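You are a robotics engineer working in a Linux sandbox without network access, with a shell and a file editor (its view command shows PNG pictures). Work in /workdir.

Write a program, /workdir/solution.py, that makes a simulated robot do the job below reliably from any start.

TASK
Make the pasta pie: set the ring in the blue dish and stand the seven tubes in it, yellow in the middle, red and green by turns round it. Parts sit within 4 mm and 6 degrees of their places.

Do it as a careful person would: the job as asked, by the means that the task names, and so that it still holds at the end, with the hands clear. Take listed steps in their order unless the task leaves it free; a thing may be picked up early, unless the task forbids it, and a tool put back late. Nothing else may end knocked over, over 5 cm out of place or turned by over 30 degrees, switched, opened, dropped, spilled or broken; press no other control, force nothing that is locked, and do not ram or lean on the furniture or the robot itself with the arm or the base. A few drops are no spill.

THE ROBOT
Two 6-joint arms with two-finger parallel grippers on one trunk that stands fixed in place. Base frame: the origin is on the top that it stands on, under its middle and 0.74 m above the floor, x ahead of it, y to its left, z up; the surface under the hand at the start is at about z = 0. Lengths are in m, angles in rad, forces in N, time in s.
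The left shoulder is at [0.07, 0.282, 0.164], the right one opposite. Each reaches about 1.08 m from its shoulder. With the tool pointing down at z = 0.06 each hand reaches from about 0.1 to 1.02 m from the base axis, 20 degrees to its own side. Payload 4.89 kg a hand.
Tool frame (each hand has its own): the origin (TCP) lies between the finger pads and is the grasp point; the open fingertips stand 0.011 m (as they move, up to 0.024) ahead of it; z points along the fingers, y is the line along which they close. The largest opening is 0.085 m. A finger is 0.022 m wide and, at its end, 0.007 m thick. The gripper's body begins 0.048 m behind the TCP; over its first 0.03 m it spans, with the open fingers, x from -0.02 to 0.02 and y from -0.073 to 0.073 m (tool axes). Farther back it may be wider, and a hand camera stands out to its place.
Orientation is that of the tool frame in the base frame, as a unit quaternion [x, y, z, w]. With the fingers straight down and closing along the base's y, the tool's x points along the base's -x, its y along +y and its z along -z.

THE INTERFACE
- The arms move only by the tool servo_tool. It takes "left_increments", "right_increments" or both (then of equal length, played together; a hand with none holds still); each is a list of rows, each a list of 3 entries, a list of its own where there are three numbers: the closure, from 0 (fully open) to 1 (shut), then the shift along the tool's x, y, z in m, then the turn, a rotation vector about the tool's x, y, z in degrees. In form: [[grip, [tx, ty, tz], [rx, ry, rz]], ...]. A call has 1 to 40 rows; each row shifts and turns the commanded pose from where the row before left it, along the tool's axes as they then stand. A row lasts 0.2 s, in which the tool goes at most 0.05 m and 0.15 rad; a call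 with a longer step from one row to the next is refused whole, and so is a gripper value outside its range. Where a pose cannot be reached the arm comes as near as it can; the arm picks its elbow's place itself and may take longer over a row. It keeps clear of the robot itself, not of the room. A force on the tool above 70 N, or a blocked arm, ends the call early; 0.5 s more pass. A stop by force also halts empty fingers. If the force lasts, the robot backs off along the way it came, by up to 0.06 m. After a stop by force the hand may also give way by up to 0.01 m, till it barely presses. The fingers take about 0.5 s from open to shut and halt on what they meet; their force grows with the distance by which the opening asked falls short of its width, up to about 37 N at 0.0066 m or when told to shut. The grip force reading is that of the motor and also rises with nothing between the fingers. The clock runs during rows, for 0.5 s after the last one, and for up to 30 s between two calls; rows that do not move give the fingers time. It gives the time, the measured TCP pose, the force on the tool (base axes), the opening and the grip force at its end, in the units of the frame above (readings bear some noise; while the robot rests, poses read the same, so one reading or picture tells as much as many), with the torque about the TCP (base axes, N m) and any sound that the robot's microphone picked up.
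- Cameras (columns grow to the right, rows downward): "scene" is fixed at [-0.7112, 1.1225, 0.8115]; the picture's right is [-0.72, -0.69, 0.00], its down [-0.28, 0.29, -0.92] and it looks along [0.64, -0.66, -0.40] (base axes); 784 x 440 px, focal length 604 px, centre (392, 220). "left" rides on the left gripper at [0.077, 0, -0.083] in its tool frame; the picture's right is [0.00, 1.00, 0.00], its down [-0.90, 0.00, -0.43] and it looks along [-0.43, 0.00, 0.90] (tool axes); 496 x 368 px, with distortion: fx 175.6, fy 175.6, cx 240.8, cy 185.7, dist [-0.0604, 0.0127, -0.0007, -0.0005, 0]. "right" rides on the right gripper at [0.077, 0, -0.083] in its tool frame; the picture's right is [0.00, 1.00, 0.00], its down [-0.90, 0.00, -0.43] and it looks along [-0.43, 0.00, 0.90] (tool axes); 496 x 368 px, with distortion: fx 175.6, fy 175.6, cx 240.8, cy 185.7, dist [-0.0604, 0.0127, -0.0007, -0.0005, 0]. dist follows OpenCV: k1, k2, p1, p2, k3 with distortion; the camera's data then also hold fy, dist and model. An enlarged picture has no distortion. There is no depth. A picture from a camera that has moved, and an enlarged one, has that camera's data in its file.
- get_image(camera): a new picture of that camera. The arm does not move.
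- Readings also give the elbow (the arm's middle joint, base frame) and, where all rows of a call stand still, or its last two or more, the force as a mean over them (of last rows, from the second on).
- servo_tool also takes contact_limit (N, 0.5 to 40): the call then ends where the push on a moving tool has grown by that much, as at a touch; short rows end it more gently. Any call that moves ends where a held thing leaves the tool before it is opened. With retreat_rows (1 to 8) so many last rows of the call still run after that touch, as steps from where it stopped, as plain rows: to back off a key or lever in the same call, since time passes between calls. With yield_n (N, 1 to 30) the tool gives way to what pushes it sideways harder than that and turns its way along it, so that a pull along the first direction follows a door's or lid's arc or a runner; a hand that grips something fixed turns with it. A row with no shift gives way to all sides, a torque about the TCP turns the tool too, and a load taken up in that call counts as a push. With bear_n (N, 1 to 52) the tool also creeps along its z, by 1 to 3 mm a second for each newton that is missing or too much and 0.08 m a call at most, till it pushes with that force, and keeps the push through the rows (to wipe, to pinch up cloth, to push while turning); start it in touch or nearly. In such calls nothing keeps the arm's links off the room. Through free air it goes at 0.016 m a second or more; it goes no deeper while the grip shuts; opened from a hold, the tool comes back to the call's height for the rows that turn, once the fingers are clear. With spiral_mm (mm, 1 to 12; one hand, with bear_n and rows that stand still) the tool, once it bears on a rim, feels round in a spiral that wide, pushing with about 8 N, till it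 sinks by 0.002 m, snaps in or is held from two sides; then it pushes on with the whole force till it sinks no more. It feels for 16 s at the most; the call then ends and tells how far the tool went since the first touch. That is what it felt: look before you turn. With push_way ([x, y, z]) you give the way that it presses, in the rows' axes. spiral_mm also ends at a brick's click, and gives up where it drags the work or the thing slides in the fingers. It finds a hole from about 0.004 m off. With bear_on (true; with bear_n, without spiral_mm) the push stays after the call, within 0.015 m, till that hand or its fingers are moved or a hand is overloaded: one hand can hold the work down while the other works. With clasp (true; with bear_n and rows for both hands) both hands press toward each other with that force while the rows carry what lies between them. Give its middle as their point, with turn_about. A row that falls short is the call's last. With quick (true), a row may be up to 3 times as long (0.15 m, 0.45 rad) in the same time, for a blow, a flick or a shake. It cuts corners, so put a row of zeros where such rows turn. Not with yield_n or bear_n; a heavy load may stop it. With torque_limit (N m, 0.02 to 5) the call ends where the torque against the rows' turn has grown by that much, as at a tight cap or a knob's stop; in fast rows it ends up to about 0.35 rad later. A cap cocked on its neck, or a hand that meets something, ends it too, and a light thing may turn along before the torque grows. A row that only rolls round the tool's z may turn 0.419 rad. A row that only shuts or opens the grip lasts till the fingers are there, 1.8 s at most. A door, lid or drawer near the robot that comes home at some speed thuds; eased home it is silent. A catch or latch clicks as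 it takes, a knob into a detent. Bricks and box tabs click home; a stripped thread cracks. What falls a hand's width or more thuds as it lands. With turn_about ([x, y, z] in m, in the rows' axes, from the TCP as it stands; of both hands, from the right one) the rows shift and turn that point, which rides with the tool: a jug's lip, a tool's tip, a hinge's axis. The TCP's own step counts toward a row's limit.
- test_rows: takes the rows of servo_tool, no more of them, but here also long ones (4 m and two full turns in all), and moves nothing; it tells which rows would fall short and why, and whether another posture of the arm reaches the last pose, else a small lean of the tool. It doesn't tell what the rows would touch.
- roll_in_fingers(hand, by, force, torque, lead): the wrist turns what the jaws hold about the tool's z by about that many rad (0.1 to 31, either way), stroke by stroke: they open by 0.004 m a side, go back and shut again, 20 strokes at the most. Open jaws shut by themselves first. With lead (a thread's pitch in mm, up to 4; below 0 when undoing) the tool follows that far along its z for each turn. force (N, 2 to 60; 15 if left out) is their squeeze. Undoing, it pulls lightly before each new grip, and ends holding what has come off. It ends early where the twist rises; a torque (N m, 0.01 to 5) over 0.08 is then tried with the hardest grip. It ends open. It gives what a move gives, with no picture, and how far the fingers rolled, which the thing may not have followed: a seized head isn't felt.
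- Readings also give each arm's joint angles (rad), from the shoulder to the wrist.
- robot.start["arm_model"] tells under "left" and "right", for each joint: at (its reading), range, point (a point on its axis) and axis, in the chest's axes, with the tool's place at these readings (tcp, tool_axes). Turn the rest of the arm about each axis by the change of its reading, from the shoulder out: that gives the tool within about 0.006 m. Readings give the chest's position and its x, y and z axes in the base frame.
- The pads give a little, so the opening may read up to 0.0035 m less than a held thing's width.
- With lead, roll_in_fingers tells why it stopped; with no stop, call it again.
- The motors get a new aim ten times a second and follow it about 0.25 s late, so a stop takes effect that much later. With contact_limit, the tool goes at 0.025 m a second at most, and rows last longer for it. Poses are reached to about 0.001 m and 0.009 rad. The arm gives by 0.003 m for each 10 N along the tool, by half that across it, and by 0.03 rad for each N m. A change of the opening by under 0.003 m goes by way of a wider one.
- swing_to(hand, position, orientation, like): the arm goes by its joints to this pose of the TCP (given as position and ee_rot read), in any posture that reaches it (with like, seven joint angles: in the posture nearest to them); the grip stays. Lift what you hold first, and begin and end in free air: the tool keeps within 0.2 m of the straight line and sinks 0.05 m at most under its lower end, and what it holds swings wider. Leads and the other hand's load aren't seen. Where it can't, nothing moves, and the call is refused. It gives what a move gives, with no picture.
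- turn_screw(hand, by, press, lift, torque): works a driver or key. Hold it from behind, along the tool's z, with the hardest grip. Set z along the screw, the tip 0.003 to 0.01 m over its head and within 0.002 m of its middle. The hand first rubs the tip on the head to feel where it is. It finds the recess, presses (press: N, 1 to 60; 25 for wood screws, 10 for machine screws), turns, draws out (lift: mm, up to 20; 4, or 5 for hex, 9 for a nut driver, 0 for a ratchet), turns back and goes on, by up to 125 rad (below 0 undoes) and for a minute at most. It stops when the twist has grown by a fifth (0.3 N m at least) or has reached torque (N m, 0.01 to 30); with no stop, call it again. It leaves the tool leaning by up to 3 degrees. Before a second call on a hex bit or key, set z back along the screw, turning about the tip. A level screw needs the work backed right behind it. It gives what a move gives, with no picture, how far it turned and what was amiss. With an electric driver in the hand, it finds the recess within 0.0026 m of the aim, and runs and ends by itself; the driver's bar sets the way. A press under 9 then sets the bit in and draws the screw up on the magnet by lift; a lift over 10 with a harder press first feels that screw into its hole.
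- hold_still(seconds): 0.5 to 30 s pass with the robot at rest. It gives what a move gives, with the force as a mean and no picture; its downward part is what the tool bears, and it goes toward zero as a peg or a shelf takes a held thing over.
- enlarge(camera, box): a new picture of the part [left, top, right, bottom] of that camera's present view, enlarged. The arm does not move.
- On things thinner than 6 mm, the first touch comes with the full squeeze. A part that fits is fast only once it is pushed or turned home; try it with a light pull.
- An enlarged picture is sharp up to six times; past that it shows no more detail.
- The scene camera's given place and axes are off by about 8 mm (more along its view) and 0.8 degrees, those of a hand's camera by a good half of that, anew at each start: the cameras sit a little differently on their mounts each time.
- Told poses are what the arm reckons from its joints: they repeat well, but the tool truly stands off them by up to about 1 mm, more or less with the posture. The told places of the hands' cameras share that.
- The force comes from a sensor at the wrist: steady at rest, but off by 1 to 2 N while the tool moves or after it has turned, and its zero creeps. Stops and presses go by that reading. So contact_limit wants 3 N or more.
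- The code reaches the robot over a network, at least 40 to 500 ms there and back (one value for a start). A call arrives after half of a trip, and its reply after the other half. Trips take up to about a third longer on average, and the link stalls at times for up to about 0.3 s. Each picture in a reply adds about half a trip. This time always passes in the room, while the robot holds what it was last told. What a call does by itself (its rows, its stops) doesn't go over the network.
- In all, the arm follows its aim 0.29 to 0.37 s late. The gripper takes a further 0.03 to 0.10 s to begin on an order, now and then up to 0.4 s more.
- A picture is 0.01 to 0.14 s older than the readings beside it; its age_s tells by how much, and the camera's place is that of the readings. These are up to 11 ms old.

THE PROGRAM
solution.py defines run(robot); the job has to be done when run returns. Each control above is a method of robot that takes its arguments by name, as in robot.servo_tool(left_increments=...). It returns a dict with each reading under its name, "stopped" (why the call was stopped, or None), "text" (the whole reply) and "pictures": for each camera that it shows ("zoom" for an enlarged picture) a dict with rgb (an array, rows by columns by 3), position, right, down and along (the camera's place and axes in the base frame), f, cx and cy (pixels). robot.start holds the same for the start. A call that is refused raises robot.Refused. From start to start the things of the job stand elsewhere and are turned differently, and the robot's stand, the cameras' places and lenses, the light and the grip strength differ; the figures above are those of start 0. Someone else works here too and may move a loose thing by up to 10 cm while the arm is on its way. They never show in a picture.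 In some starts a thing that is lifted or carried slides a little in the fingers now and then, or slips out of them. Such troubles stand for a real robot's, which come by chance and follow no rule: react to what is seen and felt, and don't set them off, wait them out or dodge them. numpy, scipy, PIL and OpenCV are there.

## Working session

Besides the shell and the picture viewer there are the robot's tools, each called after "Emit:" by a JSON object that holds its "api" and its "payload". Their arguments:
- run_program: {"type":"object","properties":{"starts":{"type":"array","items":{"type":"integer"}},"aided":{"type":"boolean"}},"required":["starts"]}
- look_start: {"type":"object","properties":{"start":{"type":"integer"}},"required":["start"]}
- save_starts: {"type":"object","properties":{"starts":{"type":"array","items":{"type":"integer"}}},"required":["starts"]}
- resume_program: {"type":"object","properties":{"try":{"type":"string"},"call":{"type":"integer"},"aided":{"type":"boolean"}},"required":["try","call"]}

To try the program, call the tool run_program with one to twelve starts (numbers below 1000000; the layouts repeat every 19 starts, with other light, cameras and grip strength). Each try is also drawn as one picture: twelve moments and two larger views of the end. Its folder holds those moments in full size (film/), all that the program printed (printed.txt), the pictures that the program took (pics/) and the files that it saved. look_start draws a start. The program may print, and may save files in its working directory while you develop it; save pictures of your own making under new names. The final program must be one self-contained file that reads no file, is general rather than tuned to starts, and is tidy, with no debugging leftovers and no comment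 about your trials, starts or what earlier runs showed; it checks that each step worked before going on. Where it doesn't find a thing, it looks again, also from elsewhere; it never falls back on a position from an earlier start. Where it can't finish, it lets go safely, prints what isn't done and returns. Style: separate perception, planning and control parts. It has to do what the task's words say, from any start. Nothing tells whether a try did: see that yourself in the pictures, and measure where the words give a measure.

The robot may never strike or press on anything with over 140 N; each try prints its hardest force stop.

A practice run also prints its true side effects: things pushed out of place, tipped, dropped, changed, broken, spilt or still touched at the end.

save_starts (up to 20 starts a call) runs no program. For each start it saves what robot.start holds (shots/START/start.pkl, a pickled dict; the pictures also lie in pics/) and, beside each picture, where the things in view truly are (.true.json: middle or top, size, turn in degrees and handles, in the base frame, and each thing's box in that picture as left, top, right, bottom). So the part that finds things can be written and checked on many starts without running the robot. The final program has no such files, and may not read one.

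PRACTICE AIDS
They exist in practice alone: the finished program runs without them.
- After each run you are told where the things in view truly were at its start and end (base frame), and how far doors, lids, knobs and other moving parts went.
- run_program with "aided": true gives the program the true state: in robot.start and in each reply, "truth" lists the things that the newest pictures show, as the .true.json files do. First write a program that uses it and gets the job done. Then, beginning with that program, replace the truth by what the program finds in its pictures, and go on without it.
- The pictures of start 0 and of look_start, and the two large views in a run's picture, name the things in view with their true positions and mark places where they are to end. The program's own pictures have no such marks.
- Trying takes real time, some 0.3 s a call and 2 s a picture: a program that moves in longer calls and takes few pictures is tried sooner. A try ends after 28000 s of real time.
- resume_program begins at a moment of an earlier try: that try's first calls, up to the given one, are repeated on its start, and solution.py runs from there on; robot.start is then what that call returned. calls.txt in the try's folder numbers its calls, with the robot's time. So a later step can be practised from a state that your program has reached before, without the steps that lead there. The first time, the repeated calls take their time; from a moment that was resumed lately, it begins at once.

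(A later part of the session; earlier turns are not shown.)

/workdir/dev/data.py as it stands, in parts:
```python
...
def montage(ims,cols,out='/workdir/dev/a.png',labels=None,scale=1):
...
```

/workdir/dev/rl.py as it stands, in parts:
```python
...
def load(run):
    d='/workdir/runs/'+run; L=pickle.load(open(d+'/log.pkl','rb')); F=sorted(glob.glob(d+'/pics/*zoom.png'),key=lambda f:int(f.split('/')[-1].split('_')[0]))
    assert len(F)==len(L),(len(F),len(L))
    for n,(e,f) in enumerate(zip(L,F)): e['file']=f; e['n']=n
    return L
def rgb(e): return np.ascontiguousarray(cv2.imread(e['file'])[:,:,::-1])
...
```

```bash
cd /workdir/dev; cat p3_control.py; cat ed.py rl.py
```

```text
# =============================================================================
# Control
# =============================================================================

MOST_ROUNDS = 45

# Where the left hand stands to look over the table, as (x, y, z, pitch); the right one mirrors it.
# The first two cover the table, and the others are visited while something is still missing.
LOOKOUTS = ((0.40, 0.20, 0.36, -6), (0.44, 0.30, 0.36, 18), (0.30, 0.12, 0.25, 35), (0.46, 0.34, 0.36, -18))
LOOKOUT_BOXES = ([0, 0, 300, 222], [196, 0, 496, 222])

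# Views of the dish that calibrate the left hand's camera, as (y from the dish, z, yaw).
CALIBRATION = ((0.0, 0.26, 0), (0.07, 0.14, 0), (-0.07, 0.14, 0), (0.0, 0.12, -110), (0.0, 0.12, 100), (0.0, 0.12, 0))


class Setback(Exception):
    """A step did not work out. The next round looks again and goes on from what it finds."""


class Hand:
    """One arm with its gripper and camera."""

    def __init__(self, robot, side):
        self.robot, self.side, self.sign = robot, side, 1 if side == "left" else -1
        self.reading = robot.start
        self.arm = Arm(robot.start["arm_model"][side], np.array(robot.start["chest position"]))
        self.aim = self.pose[:3, :3]
        self.opening = FULL_OPENING
        self.lens = robot.start["pictures"][side]
        self.camera = np.linalg.inv(self.pose) @ make_pose(
            self.lens["position"], np.c_[self.lens["right"], self.lens["down"], self.lens["along"]])
        self.mount = np.zeros(6)

    @property
    def pose(self):
        return make_pose(self.reading[self.side + "_position"],
                         Rotation.from_quat(self.reading[self.side + "_ee_rot"]).as_matrix())

    @property
    def width(self):
        return self.reading[self.side + "_width"]

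    def rows(self, poses):
        grip = float(np.clip(1 - self.opening / FULL_OPENING, 0, 1))
        poses = [make_pose(self.pose[:3, 3], self.aim), *poses]
        return {self.side + "_increments": [[grip, within(a, b[:3, 3]).tolist(), (turn_between(a, b) / DEG).tolist()]
                                            for a, b in zip(poses, poses[1:])]}

    def can_follow(self, route, end):
        stride = len(route) // 36 + 1
        try:
            return "every row is in reach" in self.robot.test_rows(**self.rows(route[::-stride][::-1] + [end]))
        except self.robot.Refused:
            return False

    def follow(self, poses, step=0.045, **options):
        """Move through these poses. Returns why it was stopped, or None."""
        corners = [make_pose(self.pose[:3, 3], self.aim), *poses]
        poses = [pose for a, b in zip(corners, corners[1:]) for pose in steps(a, b, step, 0.13)]
        for first in range(0, len(poses), 40):
            part = poses[first:first + 40]
            self.reading = self.robot.servo_tool(**self.rows(part), **options)
            on_aim = np.linalg.norm(turn_between(part[-1], self.pose)) < 0.6 * DEG
            self.aim = (part[-1] if on_aim else self.pose)[:3, :3]
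            if self.reading["stopped"] or np.linalg.norm(self.pose[:3, 3] - part[-1][:3, 3]) > 0.004:
                return self.reading["stopped"] or "the arm fell short"
        return None

    def move(self, poses, **options):
        stopped = self.follow(poses, **options)
        if stopped:
            raise Setback(stopped)

    def feel_to(self, pose, step, force=4):
        """Go toward a pose until something is touched. Returns how far the tool stays above it."""
        self.follow([pose], step, contact_limit=force)
        return self.pose[2, 3] - pose[2, 3]

    def set_opening(self, opening):
        if opening != self.opening:
            self.opening = opening
            self.follow([make_pose(self.pose[:3, 3], self.aim)] * 2)

    def look(self, box):
        picture = self.robot.enlarge(camera=self.side, box=box)["pictures"]["zoom"]
        gripper = [place(self.pose, lattice(*part)) for part in hand_boxes(self.width)[:7]]
        return View(picture, self.mount).without(gripper)

    def look_at(self, point, radius):
        """An enlarged view of what lies within a radius of a point."""
        *across, depth = within(self.pose @ self.camera, point)
        slope = np.array(across) / depth
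        spread, (k1, k2) = slope @ slope, self.lens["dist"][:2]
        middle = [self.lens["cx"], self.lens["cy"]] + self.lens["f"] * slope * (1 + k1 * spread + k2 * spread ** 2)
        size = np.array(self.lens["rgb"].shape[1::-1])
        half = np.minimum(self.lens["f"] * radius / depth * np.sqrt(1 + spread) * size / size[1], size / 2)
        middle = np.clip(middle, half, size - half)
        return self.look(np.r_[middle - half, middle + half].astype(int).tolist())


class Cook:
    """Makes the pie, one hand at a time."""

    def __init__(self, robot):
        self.robot = robot
        self.hands = [Hand(robot, "left"), Hand(robot, "right")]
        self.hand = self.hands[0]  # the one at work
        self.scene = Scene()
        self.table_known = self.pie_known = False
        self.taken_from = None  # the grasp by which the hand holds something

    # --- Getting about ---

    def other(self, hand):
        return self.hands[hand is self.hands[0]]

    def planner(self, hand, but=None, room_at=None):
        """A planner for this hand; with `room_at`, for when the other one has made room at that spot."""
        other = self.other(hand)
        pose = other.pose if room_at is None else rest_pose(self.scene, other.arm, room_at)
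        return Planner(self.scene, hand.arm, other.arm, pose, but)

    def go(self, hand, goal, load=NO_LOAD):
        if np.allclose(hand.pose, goal, atol=0.01):
            return
        route = self.planner(hand).route(hand.pose, goal, hand.width, load)
        if route is None:
            raise Setback("there is no clear way for the arm")
        hand.move(route)

    def use(self, hand, spot=None):
        """Make this the hand at work, with the other one out of its way."""
        other = self.other(hand)
        self.go(other, rest_pose(self.scene, other.arm, self.scene.dish if spot is None else spot))
        self.hand = hand

    def approach(self, visits):
        """Go above the first of these visits that the arm can make, and return it."""
        for visit in itertools.islice(visits, 25):
            if self.hand.can_follow(visit.route, visit.pose):
                self.hand.move(visit.route)
                return visit
        raise Setback("the hand has no room there")

    def rise(self):
        pose = make_pose(self.hand.pose[:3, 3], self.hand.aim)
        if pose[2, 3] < HOVER_HEIGHT - 0.005:
            self.hand.follow(steps(pose, shifted(pose, UP * 0.016), 0.008, 1) + [hover_over(pose)])

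    # --- Looking ---

    def survey(self):
        """Look over the table, from further places while something is missing."""
        views = []
        for count, (x, y, z, pitch) in enumerate(LOOKOUTS, 1):
            for hand in sorted(self.hands, key=lambda hand: hand is not self.hand):
                if count > 2:
                    self.use(hand)
                hand.opening = FULL_OPENING
                self.go(hand, make_pose([x, y * hand.sign, z], pointing_down(0.0, pitch * DEG)))
                views += [hand.look(box) for box in LOOKOUT_BOXES]
            if count >= 2 and read_table(views, self.scene, tubes=self.hand.mount.any()):
                break
        if self.scene.dish is None:
            raise Setback("the dish was not found")
        self.table_known = True

    def calibrate(self, hand):
        """Find how the hand's camera sits on its mount, from views of the dish."""
        self.use(hand)
        views = []
        for y, z, yaw in CALIBRATION:
            self.go(hand, make_pose(self.scene.dish + [0.0, y * hand.sign, z], pointing_down(yaw * hand.sign * DEG)))
            views.append(hand.look_at(self.scene.dish + UP * DISH_HEIGHT, 0.08))
        dish, mount, share = fit_dish(views, self.scene.dish, calibrate=True)
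        if share < 0.4:
            raise Setback("the views of the dish do not agree")
        self.scene.dish, hand.mount = dish, mount

    def check_dish(self, views):
        """Place the dish, and with it all that it holds, by these close views."""
        dish, _, share = fit_dish(views, self.scene.dish)
        if share < 0.2:
            raise Setback("the dish is not where it was")
        move_dish(self.scene, dish)

    def inspect_pie(self):
        """Look into the dish from two places."""
        self.use(self.hand)
        self.hand.opening, views = FULL_OPENING, []
        for y in (0.03, -0.03):
            self.go(self.hand, make_pose(self.scene.dish + [0.0, y, HOVER_HEIGHT + 0.01], pointing_down()))
            views.append(self.hand.look_at(self.scene.dish + UP * 0.035, 0.07))
        self.check_dish(views)
        read_pie(views, self.scene)
        self.pie_known = True

    def look_closely(self, thing):
        """From above a thing, place it and its neighbours anew, and return it."""
        view = self.hand.look_at(thing.centre, 0.09)
        if any(thing is tube for tube in self.scene.in_dish):
            return thing
        self.table_known &= read_near([view], self.scene, thing.centre)
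        if isinstance(thing, Ring):
            thing = self.scene.ring = fit_resting_ring([view], thing.top, 0.012, 0.0)
        else:
            alike = [tube for tube in self.scene.loose
                     if tube.colour == thing.colour and level_gap(tube.centre, thing.centre) < 0.03]
            thing = min(alike, key=lambda tube: level_gap(tube.centre, thing.centre), default=None)
        if thing is None:
            raise Setback("the thing is not where it was")
        return thing

    # --- Handling ---

    def choose(self, things, most_cost=np.inf):
        """The thing among these that is easiest to take, and the hand for it; None if none can be taken."""
        choices = []
        for thing, hand in itertools.product(things, self.hands):
            grasp = next(self.planner(hand, thing, thing.centre).pick_ups(hand.pose, thing), None)
            if grasp and grasp.cost < most_cost:
                choices.append((grasp.cost + 0.3 * (hand is not self.hand), thing, hand))
        return min(choices, key=lambda choice: choice[0])[1:] if choices else None

    def take(self, thing, hand):
        """Pick a thing up. Returns it as it lay, and the grasp."""
        self.use(hand, thing.centre)
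        hand.opening = FULL_OPENING
        self.approach(self.planner(hand, thing).pick_ups(hand.pose, thing))
        thing = self.look_closely(thing)
        grasp = self.approach(self.planner(hand, thing).pick_ups(hand.pose, thing))
        hand.set_opening(grasp.opening)
        if hand.feel_to(shifted(grasp.pose, UP * 0.025), 0.005, 6) > 0.004 or hand.feel_to(grasp.pose, 0.003, 5) > 0.004:
            raise Setback("the fingers met something on the way down")
        hand.set_opening(max(grasp.width - 0.008, 0.0))
        self.taken_from = grasp
        self.check_hold()
        forget(self.scene, thing)
        self.rise()
        self.check_hold()
        return thing, grasp

    def holds(self):
        return self.taken_from is not None and -0.004 < self.hand.width - self.taken_from.width < 0.003

    def check_hold(self):
        if not self.holds():
            raise Setback("the fingers do not hold what they should")

    def release(self, opening):
        self.hand.set_opening(opening)
        self.taken_from = None
        self.rise()

    def set_down(self, load, pitch):
        """Set the load down on a free spot of the table. Returns the tool's pose there."""
        for _ in range(3):
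            visit = self.approach(self.planner(self.hand).set_downs(self.hand.pose, load, pitch))
            self.check_hold()
            if self.hand.feel_to(shifted(visit.pose, UP * 0.012), 0.005, 6) < 0.003:
                self.hand.feel_to(shifted(visit.pose, UP * -0.006), 0.0015)
                pose = self.hand.pose
                self.release(self.taken_from.width + 0.016)
                return pose
            raise Setback("the spot is not free")

    def set_ring(self, hand):
        """Bring the ring into the dish, with its clasp as the leaflet shows it."""
        def seat():
            return make_pose(self.scene.dish + UP * DISH_FLOOR, turn(UP * CLASP_BEARING)) @ np.linalg.inv(held.pose)

        ring, grasp = self.take(self.scene.ring, hand)
        self.pie_known = False
        held = Ring(np.linalg.inv(grasp.pose) @ ring.pose)
        self.go(hand, hover_over(seat()), held.surface())
        ring = Ring(hand.pose @ held.pose)
        seen = fit_ring([hand.look_at(ring.top, 0.068)], ring.top, 0.008)
        if seen is None:
            raise Setback("the ring does not sit in the fingers as it should")
        held = Ring(np.linalg.inv(hand.pose) @ seen.pose)
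        self.check_dish([hand.look_at(self.scene.dish, 0.075)])
        hand.move([shifted(seat(), UP * 0.022)])
        if hand.feel_to(shifted(seat(), UP * -0.003), 0.0015) > 0.008:
            raise Setback("the ring caught on the dish")
        self.scene.ring = Ring(hand.pose @ held.pose)
        self.release(0.014)

    def put_aside(self, tube, hand):
        """Take a tube and set it down where it is easier to take, upright if the grasp allows."""
        self.pie_known &= tube not in self.scene.in_dish
        tube, grasp = self.take(tube, hand)
        pose = self.set_down(within(grasp.pose, tube.surface()), grasp.rest_pitch)
        self.scene.loose.append(tube.moved(pose @ np.linalg.inv(grasp.pose)))

    def stand_in_pie(self, tube, hand, slot):
        """Take a tube and stand it in the slot of this number, or on the table if it could only be taken aslant."""
        tube, grasp = self.take(tube, hand)
        held = tube.moved(np.linalg.inv(grasp.pose))
        if abs(held.axis[2]) < 0.99:
            self.scene.loose.append(held.moved(self.set_down(held.surface(), grasp.rest_pitch)))
            return
        self.pie_known = False
        _, seat = way_into(self.scene, slots(self.scene)[slot][1])
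        visit = self.approach(self.planner(hand).visits(hand.pose, insertions(held, seat, round_about(36)),
                                                        held.surface()))
        for _ in range(3):
            held = self.look_at_held(held)
            if self.insert(held, slot, np.arctan2(-visit.pose[1, 0], -visit.pose[0, 0])):
                self.release(RELEASE_OPENING)
                return
            self.rise()
        raise Setback("the tube caught on its way in")

    def look_at_held(self, held):
        """How a tube sits in the fingers now."""
        self.check_hold()
        top = place(self.hand.pose, held.top)
        top, axis, share = fit_filling([self.hand.look_at(top, 0.028)], top, self.hand.pose[:3, 1])
        if share < 0.6:
            raise Setback("the tube does not sit in the fingers as it should")
        return Tube(held.colour, top - axis * TUBE_LENGTH / 2, axis).moved(np.linalg.inv(self.hand.pose))

    def insert(self, held, slot, yaw):
        """Lower a held tube into its slot by feel. Returns whether it went in."""
        hand, scene = self.hand, self.scene
        view = hand.look_at(scene.dish + UP * 0.025, 0.075)
        self.check_dish([view])
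        place_pie([view.without([held.moved(hand.pose).surface(0.001)])], scene)
        entry, seat = way_into(scene, slots(scene)[slot][1])
        visit = next(self.planner(hand).visits(hand.pose, insertions(held, seat, [yaw])), None)
        if visit is None:
            raise Setback("the hand has no room there")
        entering = holding_upright(held, entry, yaw)
        for height in (0.009, 0.004):
            hand.move([shifted(entering, UP * (TUBE_LENGTH + height))])
        if hand.feel_to(shifted(entering, UP * (RING_HEIGHT - 0.006)), 0.0015) > 0.003:
            return False
        hand.feel_to(visit.pose, 0.002, 5)
        return place(hand.pose, held.centre)[2] - seat[2] < TUBE_BITE + 0.006

    def let_go(self):
        """After a setback: bring back what the hand still holds, and leave it open and raised."""
        if self.holds():
            grasp = self.taken_from
            self.rise()
            self.go(self.hand, hover_over(grasp.pose))
            self.hand.feel_to(grasp.pose, 0.003)
        self.release(min(max(self.hand.width, self.hand.opening) + 0.013, FULL_OPENING))
        self.table_known = False

    # --- The job ---

    def next_step(self):
        """Do the next thing that the pie lacks. Returns False if there is nothing left that can be done."""
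        scene = self.scene
        if not self.table_known and not (self.pie_known is False and all(hand.mount.any() for hand in self.hands)):
            self.survey()
        for hand in self.hands[::-1]:
            if not hand.mount.any():
                self.table_known = False
                self.calibrate(hand)
        if not self.pie_known:
            self.inspect_pie()
        if not undone(scene):
            return False
        if not self.table_known:
            self.survey()
        if choice := self.choose(strays(scene)):
            self.put_aside(*choice)
        elif not ring_is_set(scene):
            if scene.ring is None or not (choice := self.choose([scene.ring])):
                return False
            self.set_ring(choice[1])
        elif choice := self.choose([tube for tube in scene.loose if not tube.upright], 6.5):
            self.put_aside(*choice)
        else:
            for slot in empty_slots(scene):
                if choice := self.choose([tube for tube in scene.loose if tube.colour == RECIPE[slot][0]]):
                    self.stand_in_pie(*choice, slot)
                    break
            else:
                return False
        return True

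    def make_pie(self):
        for hand in self.hands:
            hand.follow([shifted(hand.pose, UP * max(SAFE_HEIGHT - hand.pose[2, 3], 0.0))])
        for _ in range(MOST_ROUNDS):
            try:
                if not self.next_step():
                    break
            except (Setback, self.robot.Refused) as setback:
                self.note(setback)
                self.let_go()
        for hand in sorted(self.hands, key=lambda hand: hand is not self.hand):
            self.go(hand, rest_pose(self.scene, hand.arm, self.scene.dish))
        print("Not done: " + "; ".join(undone(self.scene)) if undone(self.scene) else "The pasta pie is made.")

    def note(self, setback):
        print("Looking again:", setback)


def run(robot):
    Cook(robot).make_pie()
def rep(f,*pairs):
    s=open('/workdir/dev/'+f).read()
    for a,b in zip(pairs[::2],pairs[1::2]):
        assert s.count(a)==1,(s.count(a),a)
        s=s.replace(a,b)
    open('/workdir/dev/'+f,'w').write(s)
def sub(f,a,b,new):
    s=open('/workdir/dev/'+f).read()
    i=s.index(a); j=s.index(b,i+1) if b else len(s)
    open('/workdir/dev/'+f,'w').write(s[:i]+new+s[j:])
P0,P1,P2,P3='p0_common.py','p1_perception.py','p2_planning.py','p3_control.py'
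import pickle,glob,cv2,sys
from lib import *
from data import montage
np.set_printoptions(precision=1,suppress=True,linewidth=170)
def load(run):
    d='/workdir/runs/'+run; L=pickle.load(open(d+'/log.pkl','rb')); F=sorted(glob.glob(d+'/pics/*zoom.png'),key=lambda f:int(f.split('/')[-1].split('_')[0]))
    assert len(F)==len(L),(len(F),len(L))
    for n,(e,f) in enumerate(zip(L,F)): e['file']=f; e['n']=n
    return L
def rgb(e): return np.ascontiguousarray(cv2.imread(e['file'])[:,:,::-1])
def view(e): return View(dict(e['pic'],rgb=rgb(e)),e['mount']).without([place(e['pose'],lattice(*b)) for b in hand_boxes(e['width'])[:7]])
if __name__=='__main__':
    L=load(sys.argv[1]); k=[int(a) for a in sys.argv[2:]]; montage([rgb(L[i]) for i in k],min(len(k),4),labels=k,scale=.75 if len(k)>3 else 1)
```

```bash
cd /workdir/runs; ls | tail -14; for s in 19 23 25 32; do echo == $s; cut -c1-260 010_start$s/trace.txt | head -42 | grep -v "^ *in \[\]" | tail -28; done
```

```text
009_start1
009_start9
010_start19
010_start21
010_start22
010_start23
010_start24
010_start25
010_start26
010_start27
010_start29
010_start31
010_start32
010_start33
== 19
  59  103.3 approach . -> V([288.  299.2  41. ] z[ 0.  0. -1.] x[ 0.9 -0.5  0. ] o30 c0.5 rp0)  
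  60  103.3 fit_ring [v30] [312.  340.8  34. ] 0.0120 -> ring[311.9 342.3   0.9] b-61.0 t[ 0.4 -0.7]  
  60  103.3 fit_ring [v30] [312.1 341.9  34. ] 0.0030 -> ring[311.9 342.3   0. ] b-61.0 t[0. 0.]  
  60  103.3 look_closely ring[312.  340.8   0. ] b0.0 t[0. 0.] -> ring[311.9 342.3   0. ] b-61.0 t[0. 0.]  
  62  110.6 approach . -> V([298.6 296.2  41. ] z[ 0.  0. -1.] x[-1.   0.3  0. ] o30 c0.7 rp0)  
  63  112.2 set_opening right 0.0300 -> None at[299.1 296.3 134.9] w30.5 F[-0.1, -1.5, 0.6] 
  64  115.8 feel_to right [298.6 296.2  66. ] 0.0050 6 -> 0.0004 at[298.8 296.6  66.4] w30.5 F[1.1, -0.1, 0.1] 
  65  118.4 feel_to right [298.6 296.2  41. ] 0.0030 5 -> 0.0004 at[298.8 295.1  41.4] w30.5 F[-0.3, 0.9, 0.2] 
  66  119.9 set_opening right 0.0000 -> None at[298.7 295.2  41.4] w4.1 F[-0.7, 0.6, -0.2] 
  69  124.7 fit_ring [v31] [355.3 -87.5 127.7] 0.0080 -> ring[353.4 -86.4  94.4] b-25.0 t[0.4 0.7]  
  70  124.7 fit_dish [v32] [355.2 -88.3   0. ] -> [[354.8 -87.8   0. ], [], 0.8833]  
  71  128.3   ! servo_tool {'right hand out of reach, approached as far as the arm can': 'row 11 (row 11: joint 6 at its end (1 is at the shoulder); short by 0.004 m and 0.07 rad)'}
  71  128.3 SETBACK the arm fell short ['next_step', 'set_ring', 'move']
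  72  129.7 Traceback (most recent call last):
  File "solution.py", line 1553, in make_pie
    if not self.next_step():
           ~~~~~~~~~~~~~~^^
  File "solution.py", line 1536, in next_step
    self.set_ring(choice[1])
    ~~~~~~~~~~~~~^^^^^^^^^^^
  File "solution.py", line 1445, in set_ring
    hand.move([shifted(seat(), UP * 0.022)])
    ~~~~~~~~~^^^^^^^^^^^^^^^^^^^^^^^^^^^^^^^
  File "solution.py", line 1235, in move
    raise Setback(stopped)
<run_path>.Setback: the arm fell short

During handling of the above exception, another exception occurred:
== 23
        loose [g[405.  -15.5  15. ] t90.0, r[ 324.5 -171.3   15. ] t90.0, g[218.4 -85.7  24. ] t0.0, g[ 243.9 -224.8   24. ] t0.0, r[151.  -8.  24.] t0.0, r[ 456.3 -165.9   24. ] t0.0, y[ 516.1 -303.    24. ] t0.0]
  56   86.2 choose [ring[347.6 -85.3  16.3] b82.7 t[-14.3  -8.3]] -> [ring[347.6 -85.3  16.3] b82.7 t[-14.3  -8.3], left]  
  59   97.0 approach . -> V([ 365.7 -129.9   57.1] z[ 0.2  0.1 -1. ] x[0.8 0.6 0.3] o30 c0.1 rp0)  
  60   97.0 fit_ring [v30] [339.1 -90.2  48.8] 0.0120 -> ring[366.8 -93.6  33.1] b-113.0 t[-0.2  1.4]  
  60   97.0 look_closely ring[347.6 -85.3  16.3] b82.7 t[-14.3  -8.3] -> ring[366.8 -93.6  33.1] b-113.0 t[-0.2  1.4]  
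  62  103.4 approach . -> V([373.4 -45.   73. ] z[ 0. -0. -1.] x[-1.   0.1 -0. ] o30 c0.0 rp0)  
  63  105.0 set_opening left 0.0300 -> None at[373.2 -44.2 134.8] w30.4 F[-1.1, -0.2, 0.1] 
  64  107.3 feel_to left [373.4 -45.   98. ] 0.0050 6 -> -0.0002 at[373.2 -45.4  97.8] w30.4 F[0.4, -0.2, 0.4] 
  65  109.9 feel_to left [373.4 -45.   73. ] 0.0030 5 -> -0.0007 at[373.6 -45.5  72.3] w30.4 F[-0.1, -0.1, -0.1] 
  66  111.3 set_opening left 0.0000 -> None at[373.6 -45.5  72.2] w0.0 F[0.1, -0.2, -0.3] 
  69  114.1 fit_ring [v31] [355.5 -88.  127.4] 0.0080 -> None  
  69  114.1 SETBACK the ring does not sit in the fingers as it should ['next_step', 'set_ring']
  71  120.5 feel_to left [373.4 -45.   73. ] 0.0030 -> -0.0003 at[374.2 -45.   72.7] w0.0 F[0.3, 0.2, 0.4] 
  72  121.8 set_opening left 0.0130 -> None at[374.2 -45.   72.6] w12.8 F[0.4, 0.0, 0.3] 
  77  126.1 fit_dish [v32, v33] [354.9 -88.5   0. ] -> [[354.9 -88.6   0. ], [], 0.9833]  
  77  126.1 fit_ring [v32, v33] [354.9 -88.6  42. ] 0.0060 -> ring[347.5 -85.5  15.9] b82.8 t[-14.9  -8.2]  
  77  126.1 read_pie [v32, v33] table[335. -90.   0.] dish[354.9 -88.6   0. ] leaf[512.5 -35.8   0. ] ring[347.5 -85.5  15.9] b82.8 t[-14.9  -8.2] boards2
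        loose [g[405.  -15.5  15. ] t90.0, r[ 324.5 -171.3   15. ] t90.0, g[218.4 -85.7  24. ] t0.0, g[ 243.9 -224.8   24. ] t0.0, r[151.  -8.  24.] t0.0, r[ 456.3 -165.9   24. ] t0.0, y[ 516.1 -303.    24. ] t0.0]
  89  138.8 read_table [v34, v35, v36, v37, v38, v39, v40, v41] table[340. -90.   0.] dish[354.9 -88.6   0. ] leaf[512.4 -35.5   0. ] ring[347.5 -85.5  15.9] b82.8 t[-14.9  -8.2] boards2
        loose [r[ 324.8 -171.1   15. ] t90.0, g[405.2 -15.7  15. ] t90.0, g[218.8 -85.7  24. ] t0.0, g[ 244.2 -225.1   24. ] t0.0, r[150.9  -7.9  24. ] t0.0, y[ 515.4 -301.3   24. ] t0.0, r[ 456.  -165.9   24. ] t0.0]
  89  138.8 choose [ring[347.5 -85.5  15.9] b82.8 t[-14.9  -8.2]] -> [ring[347.5 -85.5  15.9] b82.8 t[-14.9  -8.2], left]  
  92  149.4 approach . -> V([ 365.1 -130.    57. ] z[ 0.3  0.1 -1. ] x[0.8 0.6 0.3] o30 c0.1 rp0)  
  93  149.4 fit_ring [v42] [338.6 -90.3  48.4] 0.0120 -> ring[366.5 -93.2  33.3] b-113.5 t[-0.1  1. ]  
  93  149.4 look_closely ring[347.5 -85.5  15.9] b82.8 t[-14.9  -8.2] -> ring[366.5 -93.2  33.3] b-113.5 t[-0.1  1. ]  
  95  155.8 approach . -> V([373.5 -45.   73.5] z[ 0. -0. -1.] x[-1.   0.1 -0. ] o30 c0.0 rp0)  
  96  157.4 set_opening left 0.0300 -> None at[373.4 -45.5 134.8] w29.6 F[0.1, -1.0, 0.0] 
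  97  159.8 feel_to left [373.5 -45.   98.5] 0.0050 6 -> 0.0001 at[373.5 -45.6  98.6] w29.6 F[0.0, 0.3, 0.5] 
  98  162.4 feel_to left [373.5 -45.   73.5] 0.0030 5 -> -0.0004 at[373.3 -45.3  73.1] w29.6 F[-0.1, 0.1, -0.3] 
== 25
        loose [r[ 243.8 -216.7   15. ] t90.0, g[ 183.7 -248.1   24. ] t0.0, g[ 250.1 -109.3   24. ] t0.0, r[171.3 -11.4  24. ] t0.0, y[ 425.1 -394.2   24. ] t0.0, g[379.9  55.6  34. ] t0.0, r[ 422.6 -183.5   34. ] t0.0]
  56  100.7 choose [ring[341.9 311.    0. ] b0.0 t[0. 0.]] -> [ring[341.9 311.    0. ] b0.0 t[0. 0.], right]  
  59  112.0 approach . -> V([300.3 287.   41. ] z[ 0.  0. -1.] x[ 0.5 -0.9  0. ] o30 c0.4 rp0)  
  60  112.0 fit_ring [v30] [341.9 311.   34. ] 0.0120 -> ring[342.6 308.9   0.2] b23.5 t[-0.6  0. ]  
  60  112.0 fit_ring [v30] [342.3 308.9  34. ] 0.0030 -> ring[342.4 309.    0. ] b23.5 t[0. 0.]  
  60  112.0 look_closely ring[341.9 311.    0. ] b0.0 t[0. 0.] -> ring[342.4 309.    0. ] b23.5 t[0. 0.]  
  62  114.3 approach . -> V([304.8 279.2  41. ] z[ 0.  0. -1.] x[ 0.6 -0.8  0. ] o30 c0.3 rp0)  
  63  116.1 set_opening right 0.0300 -> None at[305.  278.5 135.5] w30.0 F[2.7, 2.3, -5.7] 
  64  119.8 feel_to right [304.8 279.2  66. ] 0.0050 6 -> -0.0005 at[305.2 278.7  65.5] w30.0 F[0.3, 0.2, -0.2] 
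  65  122.6 feel_to right [304.8 279.2  41. ] 0.0030 5 -> 0.0002 at[304.7 279.3  41.2] w30.0 F[0.3, -0.2, 0.4] 
  66  124.1 set_opening right 0.0000 -> None at[304.8 279.3  41.3] w4.0 F[0.6, -0.3, 0.1] 
  69  130.8 fit_ring [v31] [357.  -88.2 129. ] 0.0080 -> ring[355.8 -88.2  94.5] b-35.5 t[-0.7  0.1]  
  70  130.8 fit_dish [v32] [355.1 -88.5   0. ] -> [[354.8 -89.7   0. ], [], 0.8750]  
  72  138.5   ! servo_tool {'stopped': "stopped in row 15 (right hand): the force on the tool changed by as much as was asked; the commanded pose now lies on the row's line, as far along as the tool got"}
  72  138.5 feel_to right [402.5 -82.3  46.4] 0.0015 -> 0.0083 at[402.8 -81.7  54.7] w4.0 F[0.1, -0.1, -1.2] 
  72  138.5 SETBACK the ring caught on the dish ['next_step', 'set_ring']
  75  154.6 feel_to right [304.8 279.2  41. ] 0.0030 -> 0.0008 at[303.8 278.3  41.8] w4.0 F[-0.5, 0.6, 1.5] 
  76  156.2 set_opening right 0.0170 -> None at[303.7 278.3  40.6] w16.8 F[-0.1, 0.4, 0.8] 
  81  165.2 fit_dish [v33, v34] [354.8 -89.7   0. ] -> [[354.8 -89.6   0. ], [], 1.0000]  
  81  165.2 fit_ring [v33, v34] [354.8 -89.6  42. ] 0.0060 -> None  
  81  165.2 read_pie [v33, v34] table[345. -85.   0.] dish[354.8 -89.6   0. ] leaf[510.9 -42.9   0. ] None boards2
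        loose [r[ 243.8 -216.7   15. ] t90.0, g[ 183.7 -248.1   24. ] t0.0, g[ 250.1 -109.3   24. ] t0.0, r[171.3 -11.4  24. ] t0.0, y[ 425.1 -394.2   24. ] t0.0, g[379.9  55.6  34. ] t0.0, r[ 422.6 -183.5   34. ] t0.0]
  93  180.3 read_table [v35, v36, v37, v38, v39, v40, v41, v42] table[355. -85.   0.] dish[354.8 -89.6   0. ] leaf[509.5 -43.2   0. ] ring[339.3 308.6   0. ] b0.0 t[0. 0.] boards2
        loose [r[ 243.5 -216.9   15. ] t90.0, g[ 183.4 -248.3   24. ] t0.0, g[ 249.8 -109.3   24. ] t0.0, r[171.3 -11.3  24. ] t0.0, y[ 424.8 -394.4   24. ] t0.0, g[379.5  55.6  34. ] t0.0, r[ 422.4 -183.4   34. ] t0.0]
  93  180.3 choose [ring[339.3 308.6   0. ] b0.0 t[0. 0.]] -> [ring[339.3 308.6   0. ] b0.0 t[0. 0.], left]  
  96  190.7 approach . -> V([373.2 274.7  41. ] z[ 0.  0. -1.] x[-0.7 -0.7  0. ] o30 c0.9 rp0)  
  97  190.7 fit_ring [v43] [339.3 308.6  34. ] 0.0120 -> ring[341.8 307.3   0.6] b22.0 t[-0.6 -0. ]  
  97  190.7 fit_ring [v43] [341.5 307.2  34. ] 0.0030 -> ring[341.6 307.5   0. ] b22.0 t[0. 0.]  
== 32
        loose [g[243.8  84.3  15. ] t90.0, g[ 189.8 -253.8   15. ] t90.0, y[ 230.1 -249.3   15. ] t90.0, g[437.5 208.1  24. ] t0.0, r[352.6 -91.6  24. ] t0.0, r[ 245.6 -112.1   34. ] t0.0, r[279.  239.9  34. ] t0.0]
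  56   95.4 choose [ring[485.9 409.3   0. ] b0.0 t[0. 0.]] -> [ring[485.9 409.3   0. ] b0.0 t[0. 0.], left]  
  59  107.2 approach . -> V([519.8 443.2  41. ] z[ 0.  0. -1.] x[ 0.7 -0.7  0. ] o30 c0.3 rp0)  
  60  107.2 fit_ring [v30] [485.9 409.3  34. ] 0.0120 -> ring[490.7 407.7   0.1] b134.5 t[ 0.3 -0.6]  
  60  107.2 fit_ring [v30] [490.9 407.4  34. ] 0.0030 -> ring[490.8 407.5   0. ] b134.5 t[0. 0.]  
  60  107.2 look_closely ring[485.9 409.3   0. ] b0.0 t[0. 0.] -> ring[490.8 407.5   0. ] b134.5 t[0. 0.]  
  62  116.7 approach . -> V([538.8 407.1  41. ] z[ 0.  0. -1.] x[0. 1. 0.] o30 c0.2 rp0)  
  63  118.3 set_opening left 0.0300 -> None at[539.  407.5 135.1] w30.0 F[1.1, 1.4, -1.2] 
  64  122.0 feel_to left [538.8 407.1  66. ] 0.0050 6 -> 0.0005 at[539.3 407.2  66.5] w30.0 F[0.4, 0.2, 0.7] 
  65  124.7 feel_to left [538.8 407.1  41. ] 0.0030 5 -> 0.0001 at[537.3 407.   41.1] w30.0 F[0.4, -0.4, 0.0] 
  66  126.4 set_opening left 0.0000 -> None at[537.5 407.1  41. ] w4.0 F[0.1, -0.3, -0.2] 
  69  135.1 fit_ring [v31] [354.3  10.1 129.4] 0.0080 -> ring[352.8  12.1  97. ] b-109.5 t[-0.2 -1.5]  
  70  135.1 fit_dish [v32] [354.7  10.4   0. ] -> [[354.7  10.2   0. ], [], 0.8667]  
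  72  140.3   ! servo_tool {'stopped': "stopped in row 13 (left hand): the force on the tool changed by as much as was asked; the commanded pose now lies on the row's line, as far along as the tool got"}
  72  140.3 feel_to left [336.5  53.   43.2] 0.0015 -> 0.0107 at[335.4  53.3  53.9] w4.0 F[-0.2, 0.6, -0.2] 
  72  140.3 SETBACK the ring caught on the dish ['next_step', 'set_ring']
  75  156.0 feel_to left [538.8 407.1  41. ] 0.0030 -> 0.0003 at[537.2 406.5  41.3] w4.0 F[0.6, 0.5, 1.8] 
  76  157.5 set_opening left 0.0170 -> None at[537.1 406.8  40.1] w16.7 F[0.4, 0.5, 0.8] 
  81  166.7 fit_dish [v33, v34] [354.7  10.2   0. ] -> [[354.7  10.1   0. ], [], 1.0000]  
  81  166.7 fit_ring [v33, v34] [354.7  10.1  42. ] 0.0060 -> None  
  81  166.7 read_pie [v33, v34] table[345.  15.   0.] dish[354.7  10.1   0. ] leaf[490.  101.7   0. ] None boards2
        loose [g[243.8  84.3  15. ] t90.0, g[ 189.8 -253.8   15. ] t90.0, y[ 230.1 -249.3   15. ] t90.0, g[437.5 208.1  24. ] t0.0, r[352.6 -91.6  24. ] t0.0, r[ 245.6 -112.1   34. ] t0.0, r[279.  239.9  34. ] t0.0]
  93  179.9 read_table [v35, v36, v37, v38, v39, v40, v41, v42] table[345.  15.   0.] dish[354.7  10.1   0. ] leaf[491.  101.3   0. ] ring[484.8 407.8   0. ] b0.0 t[0. 0.] boards2
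        loose [g[243.7  84.4  15. ] t90.0, g[ 189.9 -253.    15. ] t90.0, y[ 230.8 -248.5   15. ] t90.0, g[438.2 208.4  24. ] t0.0, r[352.8 -91.4  24. ] t0.0, r[ 245.7 -112.    34. ] t0.0, r[279.2 239.3  34. ] t0.0]
  93  179.9 choose [ring[484.8 407.8   0. ] b0.0 t[0. 0.]] -> [ring[484.8 407.8   0. ] b0.0 t[0. 0.], left]  
  96  191.5 approach . -> V([518.8 441.8  41. ] z[ 0.  0. -1.] x[ 0.7 -0.7  0. ] o30 c0.3 rp0)  
  97  191.5 fit_ring [v43] [484.8 407.8  34. ] 0.0120 -> ring[490.  406.3   0.1] b135.5 t[ 0.3 -0.6]  
  97  191.5 fit_ring [v43] [490.2 406.   34. ] 0.0030 -> ring[490.  406.1   0. ] b135.5 t[0. 0.]  
```

```bash
cd /workdir/dev; cat > t9.py <<'E'
from rl import *
ims=[];lab=[]
for s in (19,23,25,32):
    L=load('010_start%d'%s)
    for k in (30,31,32):
        e=L[k]; ims.append(rgb(e)); lab.append('%d v%d'%(s,k))
        for t in e['truth'] or []:
            if 'ring' in t['name']: print(s,k,t)
montage(ims,3,labels=lab,scale=.8)
E
python3 t9.py
```

```text
19 30 {'name': 'baking ring', 'centre': [0.314, 0.337, 0.017], 'size': [0.112, 0.099, 0.034], 'yaw': -62.0, 'tilt': 0, 'foot_top_z': [0.0, 0.034]}
19 31 {'name': 'baking ring', 'centre': [0.353, -0.093, 0.111], 'size': [0.112, 0.099, 0.034], 'yaw': -112.0, 'tilt': 1, 'foot_top_z': [0.093, 0.128]}
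19 32 {'name': 'baking ring', 'centre': [0.353, -0.093, 0.111], 'size': [0.112, 0.099, 0.034], 'yaw': -112.0, 'tilt': 0, 'foot_top_z': [0.093, 0.128]}
23 30 {'name': 'baking ring', 'centre': [0.216, 0.276, 0.017], 'size': [0.112, 0.099, 0.034], 'yaw': -121.0, 'tilt': 0, 'foot_top_z': [0.0, 0.034]}
23 31 {'name': 'baking ring', 'centre': [0.216, 0.276, 0.017], 'size': [0.112, 0.099, 0.034], 'yaw': -121.0, 'tilt': 0, 'foot_top_z': [0.0, 0.034]}
23 32 {'name': 'baking ring', 'centre': [0.216, 0.276, 0.017], 'size': [0.112, 0.099, 0.034], 'yaw': -121.0, 'tilt': 0, 'foot_top_z': [0.0, 0.034]}
25 30 {'name': 'baking ring', 'centre': [0.348, 0.313, 0.017], 'size': [0.112, 0.099, 0.034], 'yaw': 24.0, 'tilt': 0, 'foot_top_z': [0.0, 0.034]}
25 31 {'name': 'baking ring', 'centre': [0.354, -0.094, 0.112], 'size': [0.112, 0.099, 0.034], 'yaw': -111.0, 'tilt': 0, 'foot_top_z': [0.094, 0.129]}
25 32 {'name': 'baking ring', 'centre': [0.354, -0.094, 0.112], 'size': [0.112, 0.099, 0.034], 'yaw': -111.0, 'tilt': 0, 'foot_top_z': [0.094, 0.129]}
32 30 {'name': 'baking ring', 'centre': [0.486, 0.413, 0.017], 'size': [0.112, 0.099, 0.034], 'yaw': 135.0, 'tilt': 0, 'foot_top_z': [0.0, 0.034]}
32 31 {'name': 'baking ring', 'centre': [0.353, 0.005, 0.112], 'size': [0.112, 0.099, 0.034], 'yaw': -109.0, 'tilt': 0, 'foot_top_z': [0.095, 0.129]}
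32 32 {'name': 'baking ring', 'centre': [0.353, 0.005, 0.112], 'size': [0.112, 0.099, 0.034], 'yaw': -109.0, 'tilt': 0, 'foot_top_z': [0.094, 0.129]}
```

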